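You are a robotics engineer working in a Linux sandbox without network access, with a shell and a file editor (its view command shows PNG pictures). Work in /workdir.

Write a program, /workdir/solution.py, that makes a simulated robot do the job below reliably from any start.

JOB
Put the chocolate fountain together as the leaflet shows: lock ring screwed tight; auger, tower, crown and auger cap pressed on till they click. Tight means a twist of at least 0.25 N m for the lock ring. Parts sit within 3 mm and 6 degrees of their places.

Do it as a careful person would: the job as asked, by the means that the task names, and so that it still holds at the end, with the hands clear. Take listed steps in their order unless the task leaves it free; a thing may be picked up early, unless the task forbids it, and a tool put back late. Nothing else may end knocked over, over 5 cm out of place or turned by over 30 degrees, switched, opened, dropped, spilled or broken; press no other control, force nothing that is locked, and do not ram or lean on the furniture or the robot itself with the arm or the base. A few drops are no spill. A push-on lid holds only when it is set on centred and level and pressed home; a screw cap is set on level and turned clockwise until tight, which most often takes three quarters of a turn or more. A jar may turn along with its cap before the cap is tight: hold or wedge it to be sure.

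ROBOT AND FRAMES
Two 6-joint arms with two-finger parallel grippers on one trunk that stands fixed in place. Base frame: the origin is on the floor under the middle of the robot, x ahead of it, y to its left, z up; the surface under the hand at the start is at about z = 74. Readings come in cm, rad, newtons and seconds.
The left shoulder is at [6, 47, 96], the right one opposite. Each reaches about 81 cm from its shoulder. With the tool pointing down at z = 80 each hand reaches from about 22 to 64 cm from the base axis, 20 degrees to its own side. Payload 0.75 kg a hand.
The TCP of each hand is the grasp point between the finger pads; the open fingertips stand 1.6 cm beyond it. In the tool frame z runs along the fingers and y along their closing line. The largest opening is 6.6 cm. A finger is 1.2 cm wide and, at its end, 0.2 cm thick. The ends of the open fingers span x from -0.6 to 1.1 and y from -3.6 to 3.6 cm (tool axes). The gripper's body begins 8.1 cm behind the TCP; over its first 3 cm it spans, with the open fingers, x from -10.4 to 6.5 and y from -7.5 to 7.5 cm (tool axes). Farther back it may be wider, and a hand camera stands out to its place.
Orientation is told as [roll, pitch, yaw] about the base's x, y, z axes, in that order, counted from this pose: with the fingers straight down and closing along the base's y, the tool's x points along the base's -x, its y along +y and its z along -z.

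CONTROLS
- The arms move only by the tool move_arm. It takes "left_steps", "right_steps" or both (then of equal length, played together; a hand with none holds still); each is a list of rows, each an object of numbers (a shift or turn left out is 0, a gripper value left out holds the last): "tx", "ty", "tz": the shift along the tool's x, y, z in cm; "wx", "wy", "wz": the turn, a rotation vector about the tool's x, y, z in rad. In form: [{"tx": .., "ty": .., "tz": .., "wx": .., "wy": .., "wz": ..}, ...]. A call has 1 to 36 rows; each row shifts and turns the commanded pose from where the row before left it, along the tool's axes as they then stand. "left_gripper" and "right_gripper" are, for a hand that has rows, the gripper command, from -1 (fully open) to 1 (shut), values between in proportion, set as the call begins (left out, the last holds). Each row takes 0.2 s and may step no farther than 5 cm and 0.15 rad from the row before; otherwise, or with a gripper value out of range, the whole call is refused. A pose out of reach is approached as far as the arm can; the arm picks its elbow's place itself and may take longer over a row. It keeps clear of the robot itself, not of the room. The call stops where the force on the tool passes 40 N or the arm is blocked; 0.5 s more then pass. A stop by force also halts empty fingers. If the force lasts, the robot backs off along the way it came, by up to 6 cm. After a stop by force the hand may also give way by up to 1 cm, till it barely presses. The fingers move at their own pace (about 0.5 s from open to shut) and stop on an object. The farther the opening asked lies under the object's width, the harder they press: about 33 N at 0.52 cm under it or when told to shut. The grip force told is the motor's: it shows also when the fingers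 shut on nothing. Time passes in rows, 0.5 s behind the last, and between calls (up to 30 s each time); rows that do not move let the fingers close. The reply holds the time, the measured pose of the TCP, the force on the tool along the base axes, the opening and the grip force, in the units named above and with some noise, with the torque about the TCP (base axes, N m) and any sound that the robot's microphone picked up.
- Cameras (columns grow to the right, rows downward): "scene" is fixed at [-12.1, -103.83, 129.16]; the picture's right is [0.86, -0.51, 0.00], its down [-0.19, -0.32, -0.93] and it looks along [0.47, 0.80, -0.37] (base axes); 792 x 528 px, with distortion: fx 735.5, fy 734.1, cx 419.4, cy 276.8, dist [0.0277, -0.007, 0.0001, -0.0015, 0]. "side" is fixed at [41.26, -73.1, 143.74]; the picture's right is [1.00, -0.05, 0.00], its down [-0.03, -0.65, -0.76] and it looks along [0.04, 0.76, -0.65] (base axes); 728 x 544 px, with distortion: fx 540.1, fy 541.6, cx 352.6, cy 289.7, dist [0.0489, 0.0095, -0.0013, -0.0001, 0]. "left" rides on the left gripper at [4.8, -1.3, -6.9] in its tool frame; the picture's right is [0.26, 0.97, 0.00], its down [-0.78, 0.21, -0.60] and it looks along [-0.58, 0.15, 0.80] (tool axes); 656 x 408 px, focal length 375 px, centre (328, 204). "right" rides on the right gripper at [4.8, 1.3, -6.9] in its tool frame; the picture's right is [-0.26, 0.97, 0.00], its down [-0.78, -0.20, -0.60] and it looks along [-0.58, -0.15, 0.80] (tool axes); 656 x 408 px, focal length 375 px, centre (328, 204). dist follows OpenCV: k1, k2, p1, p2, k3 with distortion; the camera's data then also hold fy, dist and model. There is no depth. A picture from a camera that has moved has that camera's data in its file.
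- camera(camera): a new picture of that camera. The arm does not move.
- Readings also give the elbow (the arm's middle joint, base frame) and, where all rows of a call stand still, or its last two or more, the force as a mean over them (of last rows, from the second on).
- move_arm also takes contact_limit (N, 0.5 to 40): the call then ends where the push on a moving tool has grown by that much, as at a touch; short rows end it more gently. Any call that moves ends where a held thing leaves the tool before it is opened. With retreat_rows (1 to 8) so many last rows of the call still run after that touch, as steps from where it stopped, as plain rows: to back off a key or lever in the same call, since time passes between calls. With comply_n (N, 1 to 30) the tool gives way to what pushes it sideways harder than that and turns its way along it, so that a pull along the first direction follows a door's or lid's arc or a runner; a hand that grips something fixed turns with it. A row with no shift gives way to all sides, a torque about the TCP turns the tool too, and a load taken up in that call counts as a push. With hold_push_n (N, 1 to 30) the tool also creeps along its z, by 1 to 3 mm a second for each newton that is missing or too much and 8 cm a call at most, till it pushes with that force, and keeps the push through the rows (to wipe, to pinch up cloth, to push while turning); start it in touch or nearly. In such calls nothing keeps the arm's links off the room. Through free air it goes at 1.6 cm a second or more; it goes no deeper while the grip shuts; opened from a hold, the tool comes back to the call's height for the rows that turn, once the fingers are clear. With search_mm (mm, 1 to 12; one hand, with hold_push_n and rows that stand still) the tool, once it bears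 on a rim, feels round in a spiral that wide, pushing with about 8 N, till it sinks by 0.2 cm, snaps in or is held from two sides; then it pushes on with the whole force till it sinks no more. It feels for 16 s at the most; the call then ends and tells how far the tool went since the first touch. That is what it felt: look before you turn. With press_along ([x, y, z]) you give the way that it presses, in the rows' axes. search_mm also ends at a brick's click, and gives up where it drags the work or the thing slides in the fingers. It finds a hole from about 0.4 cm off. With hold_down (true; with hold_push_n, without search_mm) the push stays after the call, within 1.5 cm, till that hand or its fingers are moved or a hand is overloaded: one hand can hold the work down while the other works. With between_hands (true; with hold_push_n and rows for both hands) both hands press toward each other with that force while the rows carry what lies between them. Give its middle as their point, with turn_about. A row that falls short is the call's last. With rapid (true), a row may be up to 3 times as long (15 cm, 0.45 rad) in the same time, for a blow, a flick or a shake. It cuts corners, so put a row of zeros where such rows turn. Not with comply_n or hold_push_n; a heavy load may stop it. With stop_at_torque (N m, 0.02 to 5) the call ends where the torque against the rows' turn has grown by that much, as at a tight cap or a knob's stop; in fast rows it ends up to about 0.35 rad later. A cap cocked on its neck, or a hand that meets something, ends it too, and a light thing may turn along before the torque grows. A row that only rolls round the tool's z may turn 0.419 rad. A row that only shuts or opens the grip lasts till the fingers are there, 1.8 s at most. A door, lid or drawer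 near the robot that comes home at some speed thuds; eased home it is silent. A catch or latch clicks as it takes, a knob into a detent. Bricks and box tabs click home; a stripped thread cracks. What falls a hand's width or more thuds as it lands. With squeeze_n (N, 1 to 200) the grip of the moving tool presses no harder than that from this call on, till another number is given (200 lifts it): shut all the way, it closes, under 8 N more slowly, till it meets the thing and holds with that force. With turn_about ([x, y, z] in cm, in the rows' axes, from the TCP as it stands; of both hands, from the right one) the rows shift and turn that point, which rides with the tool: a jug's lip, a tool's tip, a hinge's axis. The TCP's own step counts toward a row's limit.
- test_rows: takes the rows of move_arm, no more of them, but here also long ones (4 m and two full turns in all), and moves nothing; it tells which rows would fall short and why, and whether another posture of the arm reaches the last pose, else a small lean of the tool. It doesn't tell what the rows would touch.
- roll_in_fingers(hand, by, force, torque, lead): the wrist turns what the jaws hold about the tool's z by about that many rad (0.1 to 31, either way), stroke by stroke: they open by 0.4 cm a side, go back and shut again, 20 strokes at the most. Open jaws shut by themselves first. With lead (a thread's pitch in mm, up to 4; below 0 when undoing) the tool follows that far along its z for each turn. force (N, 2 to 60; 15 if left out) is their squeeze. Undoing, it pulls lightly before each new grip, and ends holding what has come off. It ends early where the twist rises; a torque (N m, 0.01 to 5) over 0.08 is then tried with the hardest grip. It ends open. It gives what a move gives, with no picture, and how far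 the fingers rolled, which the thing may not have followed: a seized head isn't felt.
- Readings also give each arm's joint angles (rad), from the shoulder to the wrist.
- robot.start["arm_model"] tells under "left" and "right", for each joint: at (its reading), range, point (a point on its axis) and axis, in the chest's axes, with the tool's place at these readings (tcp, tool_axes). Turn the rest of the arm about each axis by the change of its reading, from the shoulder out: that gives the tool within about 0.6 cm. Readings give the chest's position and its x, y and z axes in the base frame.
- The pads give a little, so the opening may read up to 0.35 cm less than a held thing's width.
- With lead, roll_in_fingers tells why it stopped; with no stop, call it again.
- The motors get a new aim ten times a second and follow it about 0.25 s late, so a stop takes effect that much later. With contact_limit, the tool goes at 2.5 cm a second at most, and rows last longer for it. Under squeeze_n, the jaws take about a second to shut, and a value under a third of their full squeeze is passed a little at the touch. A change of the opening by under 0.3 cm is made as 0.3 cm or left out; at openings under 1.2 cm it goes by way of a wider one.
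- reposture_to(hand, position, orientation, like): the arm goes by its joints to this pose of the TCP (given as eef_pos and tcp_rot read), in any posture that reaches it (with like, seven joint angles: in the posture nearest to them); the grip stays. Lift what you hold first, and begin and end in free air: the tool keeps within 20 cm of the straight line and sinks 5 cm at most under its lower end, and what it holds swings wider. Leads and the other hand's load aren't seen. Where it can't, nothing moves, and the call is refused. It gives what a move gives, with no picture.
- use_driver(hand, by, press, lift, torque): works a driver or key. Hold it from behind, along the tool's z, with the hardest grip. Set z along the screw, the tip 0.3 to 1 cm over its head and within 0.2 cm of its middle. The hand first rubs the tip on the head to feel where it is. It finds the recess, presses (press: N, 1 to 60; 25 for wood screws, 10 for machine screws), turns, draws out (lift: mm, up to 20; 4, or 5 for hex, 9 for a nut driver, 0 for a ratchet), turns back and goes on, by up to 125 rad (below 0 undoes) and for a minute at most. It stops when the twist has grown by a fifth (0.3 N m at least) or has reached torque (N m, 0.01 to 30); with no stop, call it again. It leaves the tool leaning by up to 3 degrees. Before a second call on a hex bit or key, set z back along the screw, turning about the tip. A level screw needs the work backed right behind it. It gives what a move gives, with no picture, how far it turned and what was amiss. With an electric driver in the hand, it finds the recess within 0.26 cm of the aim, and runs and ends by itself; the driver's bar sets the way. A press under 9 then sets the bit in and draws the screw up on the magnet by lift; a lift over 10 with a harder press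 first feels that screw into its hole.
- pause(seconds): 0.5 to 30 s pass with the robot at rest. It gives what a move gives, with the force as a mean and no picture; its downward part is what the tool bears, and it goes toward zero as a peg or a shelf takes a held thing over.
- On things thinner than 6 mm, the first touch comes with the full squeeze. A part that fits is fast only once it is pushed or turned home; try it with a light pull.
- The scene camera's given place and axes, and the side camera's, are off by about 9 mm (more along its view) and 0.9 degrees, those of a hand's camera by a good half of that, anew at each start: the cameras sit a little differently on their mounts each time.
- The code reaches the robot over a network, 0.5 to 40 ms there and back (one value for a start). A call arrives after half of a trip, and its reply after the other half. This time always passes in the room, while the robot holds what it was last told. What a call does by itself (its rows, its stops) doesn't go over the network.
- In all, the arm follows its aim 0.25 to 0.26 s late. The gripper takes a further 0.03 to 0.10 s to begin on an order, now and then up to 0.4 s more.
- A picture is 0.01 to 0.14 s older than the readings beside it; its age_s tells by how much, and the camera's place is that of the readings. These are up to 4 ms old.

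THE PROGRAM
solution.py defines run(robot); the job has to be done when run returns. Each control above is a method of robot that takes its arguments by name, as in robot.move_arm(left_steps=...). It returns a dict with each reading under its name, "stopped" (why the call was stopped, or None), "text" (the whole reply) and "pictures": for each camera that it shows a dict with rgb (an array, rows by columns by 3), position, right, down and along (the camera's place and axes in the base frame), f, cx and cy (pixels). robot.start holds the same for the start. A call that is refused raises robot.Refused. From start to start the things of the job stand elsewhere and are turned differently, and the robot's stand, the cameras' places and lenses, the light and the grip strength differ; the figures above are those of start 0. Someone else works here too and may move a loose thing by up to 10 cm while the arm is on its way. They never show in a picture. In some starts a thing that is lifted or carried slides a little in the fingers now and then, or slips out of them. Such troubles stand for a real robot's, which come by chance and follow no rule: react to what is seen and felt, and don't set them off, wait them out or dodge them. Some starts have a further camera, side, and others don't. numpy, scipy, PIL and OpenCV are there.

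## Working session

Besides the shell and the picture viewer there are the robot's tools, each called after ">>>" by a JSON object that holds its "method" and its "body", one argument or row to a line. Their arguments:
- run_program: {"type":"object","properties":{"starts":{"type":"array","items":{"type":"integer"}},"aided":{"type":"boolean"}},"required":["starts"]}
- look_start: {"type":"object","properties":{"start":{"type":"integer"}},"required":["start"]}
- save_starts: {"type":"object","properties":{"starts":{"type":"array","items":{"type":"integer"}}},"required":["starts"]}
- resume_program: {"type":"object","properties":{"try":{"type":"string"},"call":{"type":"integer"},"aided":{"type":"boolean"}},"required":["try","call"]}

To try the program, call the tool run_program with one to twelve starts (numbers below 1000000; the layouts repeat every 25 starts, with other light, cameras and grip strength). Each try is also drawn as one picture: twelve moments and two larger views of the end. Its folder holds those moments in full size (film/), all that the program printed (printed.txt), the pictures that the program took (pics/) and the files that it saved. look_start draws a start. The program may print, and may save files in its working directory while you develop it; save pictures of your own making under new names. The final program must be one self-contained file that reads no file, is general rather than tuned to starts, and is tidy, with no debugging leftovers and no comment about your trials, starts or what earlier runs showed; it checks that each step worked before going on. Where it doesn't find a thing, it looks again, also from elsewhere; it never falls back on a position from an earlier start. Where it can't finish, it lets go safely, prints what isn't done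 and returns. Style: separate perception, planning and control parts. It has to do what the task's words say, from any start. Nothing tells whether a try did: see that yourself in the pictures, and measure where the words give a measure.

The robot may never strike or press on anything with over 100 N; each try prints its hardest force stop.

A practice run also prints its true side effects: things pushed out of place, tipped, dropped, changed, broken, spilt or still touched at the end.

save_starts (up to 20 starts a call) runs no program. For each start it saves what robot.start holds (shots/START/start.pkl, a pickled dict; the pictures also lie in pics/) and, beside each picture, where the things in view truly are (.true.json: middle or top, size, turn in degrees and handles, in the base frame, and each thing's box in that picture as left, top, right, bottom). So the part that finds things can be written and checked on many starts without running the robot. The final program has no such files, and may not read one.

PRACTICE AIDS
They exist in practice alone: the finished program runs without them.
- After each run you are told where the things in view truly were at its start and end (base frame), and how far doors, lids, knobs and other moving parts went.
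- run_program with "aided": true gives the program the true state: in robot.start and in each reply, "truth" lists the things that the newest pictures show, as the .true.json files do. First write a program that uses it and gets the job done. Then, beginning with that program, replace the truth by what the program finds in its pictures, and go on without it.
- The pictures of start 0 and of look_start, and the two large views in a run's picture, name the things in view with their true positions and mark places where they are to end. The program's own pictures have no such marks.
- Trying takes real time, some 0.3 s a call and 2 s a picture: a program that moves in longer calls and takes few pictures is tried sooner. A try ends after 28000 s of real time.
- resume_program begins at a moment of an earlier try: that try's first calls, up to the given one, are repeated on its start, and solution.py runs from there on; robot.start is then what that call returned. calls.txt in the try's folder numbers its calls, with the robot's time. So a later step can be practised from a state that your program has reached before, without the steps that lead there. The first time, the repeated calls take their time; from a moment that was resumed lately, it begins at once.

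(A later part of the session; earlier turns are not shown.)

```bash
cd /workdir/dev; for r in 7 8 9; do grep -B6 -A3 "SAID .* tier: the right arm was stopped" ../runs/025_start$r/log.txt | cut -c1-330; echo; done; grep -B12 "SAID sealing ring: the fingers" ../runs/025_start10/log.txt | cut -c1-150
```

```text
  #447 t=496.4 move r1 (53.57 -15.07 78.24) F(5 2 -1) T0.00 w 6.57 0.0
    settled True (-0.13 0.05 -0.06) (-0.0 0.2) q (35 41 104 9 -17 -10)
    took right tilt 50 cost 0.0
  #448 t=497.9 move r1 (53.58 -15.10 78.29) F(2 1 -0) T-0.01 w 4.25 32.6
== bring medium tier
  #449 t=499.9 move r5 (53.49 -15.15 82.48) F(1 0 -1) T0.02 w 0.0 25.8 stopped in row 5 (right hand): the held thing left the tool; the commanded pose is now the measured one
** SAID medium tier: the right arm was stopped
== recover medium tier
  #450 t=501.0 move r1 (53.51 -15.17 82.48) F(1 -0 -0) T-0.01 w 6.35 0.1
  #451 t=502.5 move r5 (50.06 -17.40 87.41) F(6 2 -4) T-0.01 w 6.35 0.0

  #500 P197 r small tier:0.78/352 
    settled True (-0.04 -0.06 -0.08) (0.2 -0.1) q (50 41 103 -28 79 158)
    took right tilt 50 cost 0.8
  #501 t=522.8 move r1 (32.43 -30.12 77.23) F(2 6 6) T-0.10 w 3.59 32.3
== bring small tier
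  #502 t=524.8 move r5 (32.27 -30.19 81.92) F(2 2 -1) T0.02 w 0.0 25.3 stopped in row 5 (right hand): the held thing left the tool; the commanded pose is now the measured one
** SAID small tier: the right arm was stopped
== recover small tier
  #503 t=525.9 move r1 (32.27 -30.19 81.92) F(1 2 0) T0.00 w 5.68 0.1
  #504 t=527.6 move r6 (32.50 -25.64 86.00) F(-0 -0 -4) T0.03 w 5.68 0.1

  #408 t=451.6 move r1 (55.12 -0.47 77.82) F(3 1 -2) T0.06 w 6.61 0.0
    settled True (-0.07 0.04 -0.11) (-0.2 -0.1) q (39 56 68 65 16 -76)
    took right tilt 50 cost 0.2
  #409 t=453.0 move r1 (55.12 -0.45 77.85) F(-1 1 -0) T0.01 w 4.22 30.5
== bring medium tier
  #410 t=455.0 move r5 (55.10 -0.50 82.51) F(-2 -2 -1) T0.01 w 0.0 24.5 stopped in row 5 (right hand): the held thing left the tool; the commanded pose is now the measured one
** SAID medium tier: the right arm was stopped
== recover medium tier
  #411 t=456.1 move r1 (55.17 -0.40 82.64) F(-1 0 1) T-0.07 w 6.38 0.1
  #412 t=457.8 move r6 (53.15 -4.01 88.13) F(8 6 -3) T0.05 w 6.38 0.0

  #77 P35 l basin:0.83/41 large tier:0.83/65 medium tier:0.90/110 small tier:0.83/70 crown:0.79/58 lock ring:0.90/144 sealing ring:0.73/220 auger cap:
  #78 t=87.5 move l4 (51.53 14.84 78.38) F(-4 3 2) T0.02 w 6.4 0.1
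  #79 P36 l large tier:0.82/84 medium tier:0.81/115 lock ring:0.94/157 sealing ring:0.70/279 auger cap:1.00/52 
  #80 t=88.8 move l3 (51.30 14.24 75.71) F(-8 4 3) T-0.04 w 6.4 0.0
  #81 P37 l large tier:0.97/30 medium tier:1.00/38 lock ring:0.98/163 sealing ring:0.82/349 
  #82 t=89.7 move l1 (51.22 14.26 75.71) F(3 -1 -1) T0.04 w 6.4 0.0
  #83 t=90.4 move l1 (51.21 14.27 75.71) F(2 -1 -1) T0.09 w 6.4 0.0
  #84 t=91.2 move l1 (51.12 14.42 75.68) F(-2 1 -1) T-0.02 w 6.4 0.1
  #85 t=91.9 move l1 (51.17 14.29 75.77) F(-5 3 1) T0.05 w 6.4 0.1
    settled False (0.18 -0.07 -0.11) (0.1 -0.6) q (31 53 65 16 58 -79)
    took left tilt 16 cost 0.1
  #86 t=93.5 move l1 (51.28 14.26 75.79) F(1 0 -0) T0.08 w 3.81 0.1
** SAID sealing ring: the fingers have missed the sealing ring
```

```bash
cd /workdir; ls; ls dev; wc -l src/*; cat src/5_job.py
```

```text
dev
pics
runs
shots
solution.py
src
src_v1
src_v2
start0
_sol.py
a1.py
a2.py
a3.py
a4.py
a5.py
build.py
bundle.pkl
bundle.py
colstat.py
cover.py
d1.py
d2.py
d3.py
d4.py
d5.py
d6.py
d7.py
d8.py
d9.py
data.py
e1.py
e2.py
e3.py
e4.py
e5.py
ed.py
fingerfit.py
fingers.pkl
j1.py
j2.py
j3.py
j4.py
j5.py
kin1.py
kin2.py
kit.py
moves.pkl
off.py
ov0.png
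ov1.png
ov2.py
ov3.py
overview.py
p1.py
p2.py
pics.py
rec.py
replay.py
resume.py
s1.py
sheet.py
show.sh
sum.sh
t1.py
t2.py
t3.py
t4.py
t5.py
tools.py
v.png
v2.png
v3.png
vis.py
x1.py
x2.py
x3.py
x4.py
   360 src/1_base.py
   721 src/2_perception.py
   370 src/3_planning.py
   213 src/4_control.py
   495 src/5_job.py
  2159 total


# ======================================================================================
# The job
# ======================================================================================

class Scout:
    """Takes the arms about the room and looks with their cameras."""

    def __init__(self, rig, planner):
        self.rig, self.planner = rig, planner
        self.scene, self.model, self.arms = rig.scene, rig.model, rig.arms

    def feel(self):
        """Notices a part that has left the fingers."""
        for hand, arm in self.arms.items():
            name = self.model.held(hand)
            if name and not arm.holds(next(step.grip for step in STEPS if step.name == name)):
                self.scene.lose(name)
                raise Setback(f"the {name} has slipped out of the fingers")

    def look(self, hand, names=None):
        self.feel()
        return self.scene.study(self.rig.view(hand), names)

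    def room(self, hand, **options):
        return Room(self.scene, hand, [self.arms[OTHER[hand]].q], **options)

    def visit(self, hand, goal):
        """Takes an arm to a posture, if there is a clear way."""
        arm = self.arms[hand]
        path = self.planner.route(hand, arm.q, goal, arm.width, self.room(hand)) if abs(goal - arm.q).max() > 2 * DEG else []
        for q in path or []:
            arrived = arm.swing(q)
            self.feel()
            if not arrived:
                raise Setback(f"the {hand} arm was stopped on its way")
        return path is not None

    def travel(self, hand, goal):
        """Takes an arm to a posture, and the other out of its way if need be."""
        if self.visit(hand, goal):
            return
        if not self.model.held(OTHER[hand]):
            self.visit(OTHER[hand], self.planner.overhead(OTHER[hand], HOME[OTHER[hand]]))
        if not self.visit(hand, goal):
            raise Setback(f"the {hand} arm has no clear way")

    def go_home(self, hand):
        self.travel(hand, self.planner.overhead(hand, HOME[hand]))

    def back_off(self, hand):
        """Draws an empty hand out from among the things."""
        arm = self.arms[hand]
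        for goal in (backed(arm.pose, STANDOFF), shifted(arm.pose, Z * LIFT), backed(arm.pose, STANDOFF / 2)):
            if self.model.line(hand, arm.q, None, goal, 1.2):
                return arm.slide(None, goal, free=False)

    def survey(self):
        """Looks the table over, and calibrates the cameras and the arms on what they see."""
        views = []
        for hand in HANDS:
            self.arms[hand].swing(self.planner.overhead(hand, HOME[hand]))
        for hand in HANDS:
            for spot in OVERVIEWS[hand] + [HOME[hand]]:
                self.arms[hand].swing(self.planner.overhead(hand, spot))
                views.append(self.rig.view(hand))
            self.model.mounts[hand] = measure_mount(hand, [(view.image, view.widths[hand]) for view in views[-7::2]])
        self.scene.take_stock(views)
        self.model.moved_to(self.rig.joints)

    def vantages(self, target, distance, elevations):
        """Takes the empty hands in turn to places, well apart, from which they see a point."""
        hands, taken = [hand for hand in HANDS if not self.model.held(hand)], []
        options = [(cost, hand, q, bearing) for hand in hands for cost, q, bearing
                   in self.planner.viewpoints(hand, target, distance, elevations, Room(self.scene, hand))]
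        for _, hand, q, bearing in sorted(options, key=lambda option: option[0]):
            if all(np.cos(bearing - other) < 0.6 for other in taken) and self.approach(hand, q):
                taken.append(bearing)
                yield hand

    def approach(self, hand, q):
        """Takes an empty hand to a posture to look from, with the other one out of the way."""
        if not self.model.held(OTHER[hand]):
            self.go_home(OTHER[hand])
        self.arms[hand].grip(OPENING)
        return self.room(hand).clearance(q, OPENING) > 2 and self.visit(hand, q)

    def round_about(self, name, distance, elevations, count):
        """Takes the empty hands to some places from which they see where a part is held to be."""
        middle = apply(self.model.pose(name), SHAPES[name].middle)
        return itertools.islice(self.vantages(middle, distance, elevations), count)

    def find(self, name):
        """Looks for a part round its last place, then all over the table. Tells whether it was found."""
        model, scene = self.model, self.scene
        nearby = [self.round_about(name, 36, (62, 74, 86), 2), self.round_about(name, 28, (35, 50), 2)
                  ] if name in model.parents else []
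        all_over = (hand for hand in HANDS for spot in OVERVIEWS[hand] + [HOME[hand]]
                    if not model.held(hand) and self.approach(hand, self.planner.overhead(hand, spot)))
        for hand in itertools.chain(*nearby, all_over):
            view = self.rig.view(hand)
            scene.study(view, model.parents.keys() - {name})
            scene.carve(view)
            if (any(scene.search([view], name, toppled) for toppled in (False, True))
                    or name != "base" and scene.search_fountain(view, name, self.planner.ledges(name))):
                if any(self.look(eye).get(name) for eye in self.round_about(name, 28, (45, 60), 2)):
                    scene.terrain.clear_around(apply(model.pose(name), SHAPES[name].inside))
                    return True
                scene.doubtful.add(name)
        return False

    def look_past(self, name):
        """Looks across a part from low down, which shows how low the things beside it are."""
        for hand in self.round_about(name, 28, (28, 40), 4):
            view = self.rig.view(hand)
            self.scene.study(view)
            self.scene.carve(view)

    def watch(self, hand, target, names, postures, unlike):
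        """Takes a hand to where its camera best sees some parts, off a bearing and clear of the other arm's postures."""
        self.arms[hand].grip(OPENING)
        options = sorted(((cost + 2 * np.cos(bearing - unlike) ** 2, q) for cost, q, bearing
                          in self.planner.viewpoints(hand, target, 22, (14, 26, 38), Room(self.scene, hand, postures))),
                         key=lambda option: option[0])[:40]
        options.sort(key=lambda option: option[0] - 3 * np.sqrt(self.scene.outlook(hand, option[1], self.rig.widths, names)).sum())
        if not any(self.visit(hand, q) for _, q in options[:6]):
            self.go_home(hand)


class Job:
    """Works through the leaflet."""

    HOVER, STRIDE, ATTEMPTS = 0.35, 2.0, 7

    def __init__(self, robot):
        self.rig = Rig(robot)
        self.scene, self.model, self.arms = self.rig.scene, self.rig.model, self.rig.arms
        self.planner = Planner(self.scene)
        self.scout = Scout(self.rig, self.planner)
        self.grasp, self.tight, self.clicks = None, False, 0

    @property
    def arm(self):
        """The arm that works on the present part."""
        return self.arms[self.grasp.hand]

    # ---------------------------------------------------------------- where a part is

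    def level(self, name, host, height):
        """The pose that a part has at a height on another part's axis."""
        return upright_on(self.model.pose(host) @ frame(Z * height), self.model.pose(name))

    def height(self, name, host):
        return (inverse(self.model.pose(host)) @ self.model.pose(name))[2, 3]

    def is_past(self, step, host, height):
        """Whether the part is on the fountain's axis and through a gate."""
        x, y, z = (inverse(self.model.pose(host)) @ self.model.pose(step.name))[:3, 3]
        return np.hypot(x, y) < 0.6 and z < height - 0.35

    def is_seated(self, step):
        pose, seat = self.model.pose(step.name), self.level(step.name, step.host, step.seat)
        miss = apply(pose, SHAPES[step.name].middle) - apply(seat, SHAPES[step.name].middle)
        return norm(miss[:2]) < 0.3 and abs(miss[2]) < 0.27 and pose[:3, 2] @ seat[:3, 2] > np.cos(5 * DEG)

    def is_fast(self, step):
        return {"rest": True, "screw": self.tight, "click": self.rig.clicks > self.clicks}[step.finish]

    def check(self, step):
        """Looks at the part and the fountain with both cameras. Tells whether the part was seen."""
        name, fountain = step.name, ["base", *self.scene.fixed]
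        for _ in range(2):
            verdicts = [self.scout.look(eye, [name] + fountain) for eye in (self.grasp.hand, OTHER[self.grasp.hand])]
            missed = [names[0] for names in ([name], fountain)
                      if {verdict.get(other) for verdict in verdicts for other in names} - {None} == {False}]
            if not missed:
                return any(verdict.get(name) for verdict in verdicts)
            for other in missed:
                self.model.loosen(other, 3 * self.scene.disturbance(other))
        self.scene.doubtful.update(other for other in missed if self.model.parents[other] not in HANDS)
        raise Setback(f"the {missed[-1]} is not where it should be")

    def inspect(self, step):
        """Looks afresh at a part on the fountain, from two sides."""
        self.model.loosen(step.name, spread_of(0.3, 0.04))
        for eye in self.scout.round_about(step.name, 22, (14, 26, 38), 2):
            self.scout.look(eye, [step.name, "base", *self.scene.fixed])

    def watch(self, step, host, height, aside=0.0):
        """Has the free hand watch a spot on the fountain's axis, square to the other camera or aside from that."""
        name, model, hand = step.name, self.model, self.grasp.hand
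        descent = model.line(hand, self.arm.q, model.local(name), self.level(name, step.host, step.seat), 4) or []
        target = apply(model.pose(host), Z * (height + 1))
        heading = np.arctan2(*(target - model.camera(hand)[:3, 3])[1::-1])
        self.scout.watch(OTHER[hand], target, [name, host], [self.arm.q] + descent, heading + aside)

    # ---------------------------------------------------------------- taking and letting go

    def reach_for(self, step, grasps, short=0.0):
        """Brings the open fingers to the part by the best of some grasps, or short of it by a height."""
        name, scout, doubts = step.name, self.scout, set(self.scene.doubtful)
        if not grasps:
            self.scene.doubtful.add(name)
            raise Setback(f"the {name} is out of reach")
        self.grasp = grasp = grasps[0]
        scout.go_home(OTHER[grasp.hand])
        self.arm.grip(OPENING if short else grasp.hold.opening)
        scout.travel(grasp.hand, grasp.approach)
        for gap in (2.5, 0, None):
            if not scout.look(grasp.hand).get(name) and gap is not None:
                self.scene.doubtful.add(name)
            if self.scene.doubtful - doubts:
                raise Setback(f"the {min(self.scene.doubtful - doubts)} is not where it was")
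            goal = shifted(spun(self.model.pose(name), grasp.spin), short * Z)
            if gap == 0:
                self.arm.grip(grasp.hold.opening)
            if gap is not None:
                self.arm.slide(grasp.rider, shifted(goal, -gap * (goal @ inverse(grasp.rider))[:3, 2]))
        self.arm.settle(grasp.rider, goal, 0.12, 0.1 + short / 3, 1.2 * DEG, 4)

    def ways_to_take(self, step):
        """The grasps for a part. Where it is hemmed in or far off, any that can shift it will do."""
        grasps = self.planner.grasps(step)
        if not grasps:
            self.scout.look_past(step.name)
            grasps = self.planner.grasps(step) or self.planner.shifts(step)
        if not grasps:
            self.scene.terrain.clear_around(apply(self.model.pose(step.name), SHAPES[step.name].inside), 10, 4)
            grasps = self.planner.grasps(step) or self.planner.shifts(step)
        return grasps

    def take(self, step):
        """Closes a hand on the part, wherever that is."""
        name, model = step.name, self.model
        self.reach_for(step, self.ways_to_take(step))
        self.arm.grip(step.shut)
        if not self.arm.holds(step.grip) or self.arm.width > self.grasp.hold.width + 0.6:
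            self.scene.doubtful.add(name)
            self.planner.failures.append((name, self.grasp))
            raise Setback(f"the fingers have missed the {name}")
        pose = upright_on(model.pose(name), self.arm.pose @ self.grasp.rider)
        model.place(name, self.grasp.hand, pose,
                    Scene.about_grip(inverse(self.arm.pose) @ pose, spread_of((0.15, 0.1, 0.15), (0.03, 0.05, 0.03))))

    def let_go(self, name, parent):
        pose = self.model.pose(name)
        self.arm.grip(self.grasp.hold.opening)
        self.model.place(name, parent, pose, spread_of((0.06, 0.06, 0.2), 0.015))
        self.scout.back_off(self.grasp.hand)

    def put_down(self, name):
        """Takes the part off the fountain, if it is over it, and sets it on a free spot of the table."""
        model, arm, hand = self.model, self.arm, self.grasp.hand
        offset = model.pose(name)[:3, 3] - model.pose("base")[:3, 3]
        if norm(offset[:2]) < 3 and offset[2] < self.planner.top(name) + 1:
            arm.slide(model.local(name), shifted(model.pose(name), Z * (self.planner.top(name) + 2 - offset[2])), free=False)
        self.scout.go_home(OTHER[hand])
        for rest, above in itertools.islice(self.planner.free_places(hand, self.scout.room(hand)), 8):
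            if self.scout.visit(hand, above):
                self.scout.look(hand, [name])
                arm.slide(model.local(name), shifted(upright_on(rest, model.pose(name)), -0.2 * Z), pace=0.6, free=False)
                return self.let_go(name, None)
        raise Setback(f"there is no place to put the {name} down")

    # ---------------------------------------------------------------- putting a part on

    def bring(self, step):
        """Lifts the part and holds it over the fountain's axis."""
        name, model, arm, hand = step.name, self.model, self.arm, self.grasp.hand
        self.clicks, start = self.rig.clicks, arm.pose
        arm.slide(None, shifted(start, Z * LIFT))
        for _ in range(3):
            if self.scout.look(hand, [name]).get(name) is not False:
                break
            model.loosen(name, 3 * self.scene.disturbance(name))
        else:
            arm.slide(None, start, free=False)
            self.let_go(name, None)
            self.scene.lose(name)
            raise Setback(f"the {name} is not seen between the fingers")
        cost, arrival = min(self.planner.arrivals(step, hand, model.local(name), self.grasp.hold.opening, Room(self.scene, hand)),
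                            key=lambda item: item[0], default=(np.inf, None))
        if cost == np.inf:
            raise Setback(f"the {name} sits awkwardly in the fingers")
        self.scout.travel(hand, arrival)
        self.watch(step, *step.gates[0][:2], aside=np.pi / 2)
        self.check(step)
        arm.slide(model.local(name), self.level(name, "base", self.planner.top(name) + 1))
        self.check(step)

    def lower(self, step, host, height):
        """Takes the part along the axis to a height, in strides, and backs up where it catches."""
        name, model, arm = step.name, self.model, self.arm
        for catches in range(4):
            arm.settle(model.local(name), self.level(name, host, self.height(name, host)), 0.15, 0.5, 1 * DEG, 3)
            while True:
                goal = max(height, self.height(name, host) - self.STRIDE)
                arm.slide(model.local(name), self.level(name, host, goal), pace=0.8)
                self.scout.look(self.grasp.hand, [name, host])
                if self.height(name, host) > goal + 0.7:
                    break
                if self.height(name, host) < height + 0.3 or goal == height:
                    return
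            arm.slide(model.local(name), self.level(name, host, self.height(name, host) + 0.7), pace=0.8)
            self.check(step)
        raise Setback(f"the {name} catches on its way down")

    def thread(self, step, host, height, play):
        """Takes the part through a tight spot."""
        name, model, arm = step.name, self.model, self.arm
        for asides in ([0], [], [1.5, 0], [0.8], [-0.8], [1.5, 0], [0.8], [-0.8]):
            for aside in asides:
                self.watch(step, host, height, aside)
                self.check(step)
            self.lower(step, host, height + self.HOVER)
            self.check(step)
            arm.settle(model.local(name), self.level(name, host, height + self.HOVER), 0.08, 0.25, tries=4)
            arm.slide(model.local(name), self.level(name, host, height - 0.8), pace=0.3, free=False)
            self.check(step)
            if not self.is_past(step, host, height):
                arm.sweep(model.local(name), self.level(name, host, height - 0.7))
                self.check(step)
            if self.is_past(step, host, height):
                return
            arm.slide(model.local(name), self.level(name, host, height + self.HOVER), pace=0.8, free=False)
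        raise Setback(f"the {name} does not go on")

    def set_down(self, step):
        """Lowers a part onto its seat, and eases it home where it sticks."""
        name, model, arm = step.name, self.model, self.arm
        for attempt in range(4):
            if attempt:
                arm.sweep(model.local(name), self.level(name, step.host, step.seat - 0.3 * attempt))
            arm.slide(model.local(name), self.level(name, step.host, step.seat - 0.2), pace=0.5, free=False)
            self.check(step)
            if self.height(name, step.host) < step.seat + 0.2:
                return

    def press(self, step, point):
        """Bears on a point of the tool, harder and harder, till the part clicks."""
        for _ in () if self.is_fast(step) else self.arm.press(point):
            self.scout.feel()
            if self.is_fast(step):
                break
        self.arm.relax()

    def press_in_grip(self, step):
        name, model = step.name, self.model
        if not self.is_fast(step):
            self.arm.slide(model.local(name), self.level(name, step.host, step.seat), pace=0.3, free=False)
        self.press(step, apply(model.local(name), Z * self.grasp.hold.height))
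        self.check(step)

    def press_from_above(self, step):
        """Pushes a part home with the fingertips, where it might slip through a grip."""
        self.reach_for(step, self.planner.prods(step), short=0.5)
        grasp = self.grasp
        self.arm.slide(grasp.rider, shifted(spun(self.model.pose(step.name), grasp.spin), -0.25 * Z), pace=0.3, free=False)
        self.press(step, np.array([0.8, 0, FINGERTIP]))
        self.scout.back_off(grasp.hand)
        self.arm.grip(OPENING)

    def screw(self, step):
        """Turns the lock ring down stroke by stroke until it is tight."""
        name, model, arm, grasp = step.name, self.model, self.arm, self.grasp
        hand, room = grasp.hand, Room(self.scene, grasp.hand)

        def here():
            return self.level(name, "base", self.height(name, "base"))

        turning = [q for way in (1, -1) for q in self.planner.arc(hand, arm.q, grasp.rider, here(), way, room)[::-3]]
        self.scout.watch(OTHER[hand], here()[:3, 3], [name, "base"], [arm.q] + turning, 0.0)
        self.check(step)
        room = self.scout.room(hand)
        for _ in range(40):
            rider = model.local(name)
            stroke = self.planner.arc(hand, arm.q, rider, here(), -1, room)
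            arm.push(-8 * Z, rider[:3, 3], rows=2)
            stopped = (arm.twist > 0.45
                       or not arm.follow(stroke, free=False, lead=arm.lead(-8 * Z, rider[:3, 3]), stop_at_torque=0.2)
                       or arm.twist > 0.45)
            arm.relax()
            self.check(step)
            seated, rider, goal = stopped and self.height(name, "base") < step.seat + 0.15, model.local(name), here()
            posture = arm.q
            arm.grip(grasp.hold.width + 1.3)
            if stopped:  # a stop leaves the aim unknown, and a swing sets it anew
                arm.swing(posture)
            back = self.planner.arc(hand, arm.q, grasp.rider, goal, 1, room)
            arm.follow(back[:len(back) // 2 + 2] if seated else back)
            arm.settle(grasp.rider, goal, 0.12, 0.12, 1 * DEG, 4)
            arm.grip(0)
            model.place(name, hand, upright_on(goal, arm.pose @ rider), spread_of(0.05, 0.01))
            self.tight = seated and arm.wrench(model.local(name), here()) > 0.38
            if self.tight:
                return

    # ---------------------------------------------------------------- the steps

    def put_on(self, step):
        """Takes the part through its gates, and on into its seat if the same grip will do."""
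        name, was_on = step.name, self.is_past(step, *step.gates[-1][:2])
        self.take(step)
        if not self.is_past(step, *step.gates[0][:2]):
            self.bring(step)
        for _ in range(2):
            for gate in step.gates:
                if not self.is_past(step, *gate[:2]):
                    self.thread(step, *gate)
            if step.finish == "rest":
                self.set_down(step)
            elif step.finish == "click" and not step.prod:
                self.press_in_grip(step)
            elif step.finish == "screw" and was_on:
                self.screw(step)
            if self.is_past(step, *step.gates[-1][:2]):
                return self.let_go(name, "base")
        raise Setback(f"the {name} does not stay on")

    def mount(self, step):
        """Takes a step on from where its part is now, and checks the outcome."""
        name, scene = step.name, self.scene
        for other in [name, "base", *scene.doubtful]:
            if other not in self.model.parents or other in scene.doubtful:
                if not self.scout.find(other) and other in (name, "base"):
                    raise Setback(f"the {other} is nowhere to be seen")
        if not self.is_past(step, *step.gates[-1][:2]) and (step.prod or step.finish == "screw"):
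            self.put_on(step)
            self.check(step)
        if not (self.is_seated(step) and self.is_fast(step)):
            if step.prod and self.is_past(step, *step.gates[-1][:2]):
                self.press_from_above(step)
            else:
                self.put_on(step)
            if not self.check(step):
                scene.doubtful.add(name)
                raise Setback(f"the {name} is not to be seen on the fountain")
            if not self.is_seated(step):
                self.inspect(step)
        if not (self.is_seated(step) and self.is_fast(step)):
            self.planner.failures.append((name, self.grasp))
            raise Setback(f"the {name} is not home")
        scene.fix(name, self.level(name, step.host, step.seat))

    def recover(self, step):
        """Gets the hands free after a setback."""
        name, scout = step.name, self.scout
        if self.model.parents.get(name) in HANDS and not self.arm.holds(step.grip):
            self.scene.lose(name)
        if self.model.parents.get(name) in HANDS:
            self.arm.relax()
            self.planner.failures.append((name, self.grasp))
            if self.is_past(step, *step.gates[-1][:2]):
                return self.let_go(name, "base")
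            return self.put_down(name)
        for hand, arm in self.arms.items():
            if arm.width < OPENING - 0.2 or scout.room(hand).clearance(arm.q, arm.width) < 1.5:
                arm.grip(max(arm.width, self.grasp.hold.opening if self.grasp else OPENING))
                scout.back_off(hand)

    def accomplish(self, step):
        """Tries a step until it has worked. Tells whether it has."""
        self.clicks = self.rig.clicks
        for attempt in range(self.ATTEMPTS):
            try:
                if attempt:
                    self.recover(step)
                self.mount(step)
                return True
            except Setback as setback:
                print(f"{step.name}: {setback}")
        return False

    def withdraw(self, step):
        """Lets go of what is held, and takes both hands clear."""
        actions = [lambda: self.recover(step)] * 3 * (step.name not in self.scene.fixed)
        for action in actions + [lambda hand=hand: self.scout.go_home(hand) for hand in HANDS if not self.model.held(hand)]:
            try:
                action()
            except Setback as setback:
                print(setback)

    def run(self):
        self.scout.survey()
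        for step in STEPS:
            if not self.accomplish(step):
                break
        self.withdraw(step)
        undone = [step.name for step in STEPS if step.name not in self.scene.fixed]
        print("Not put on: " + ", ".join(undone) if undone else "The fountain is put together.")


def run(robot):
    Job(robot).run()
```

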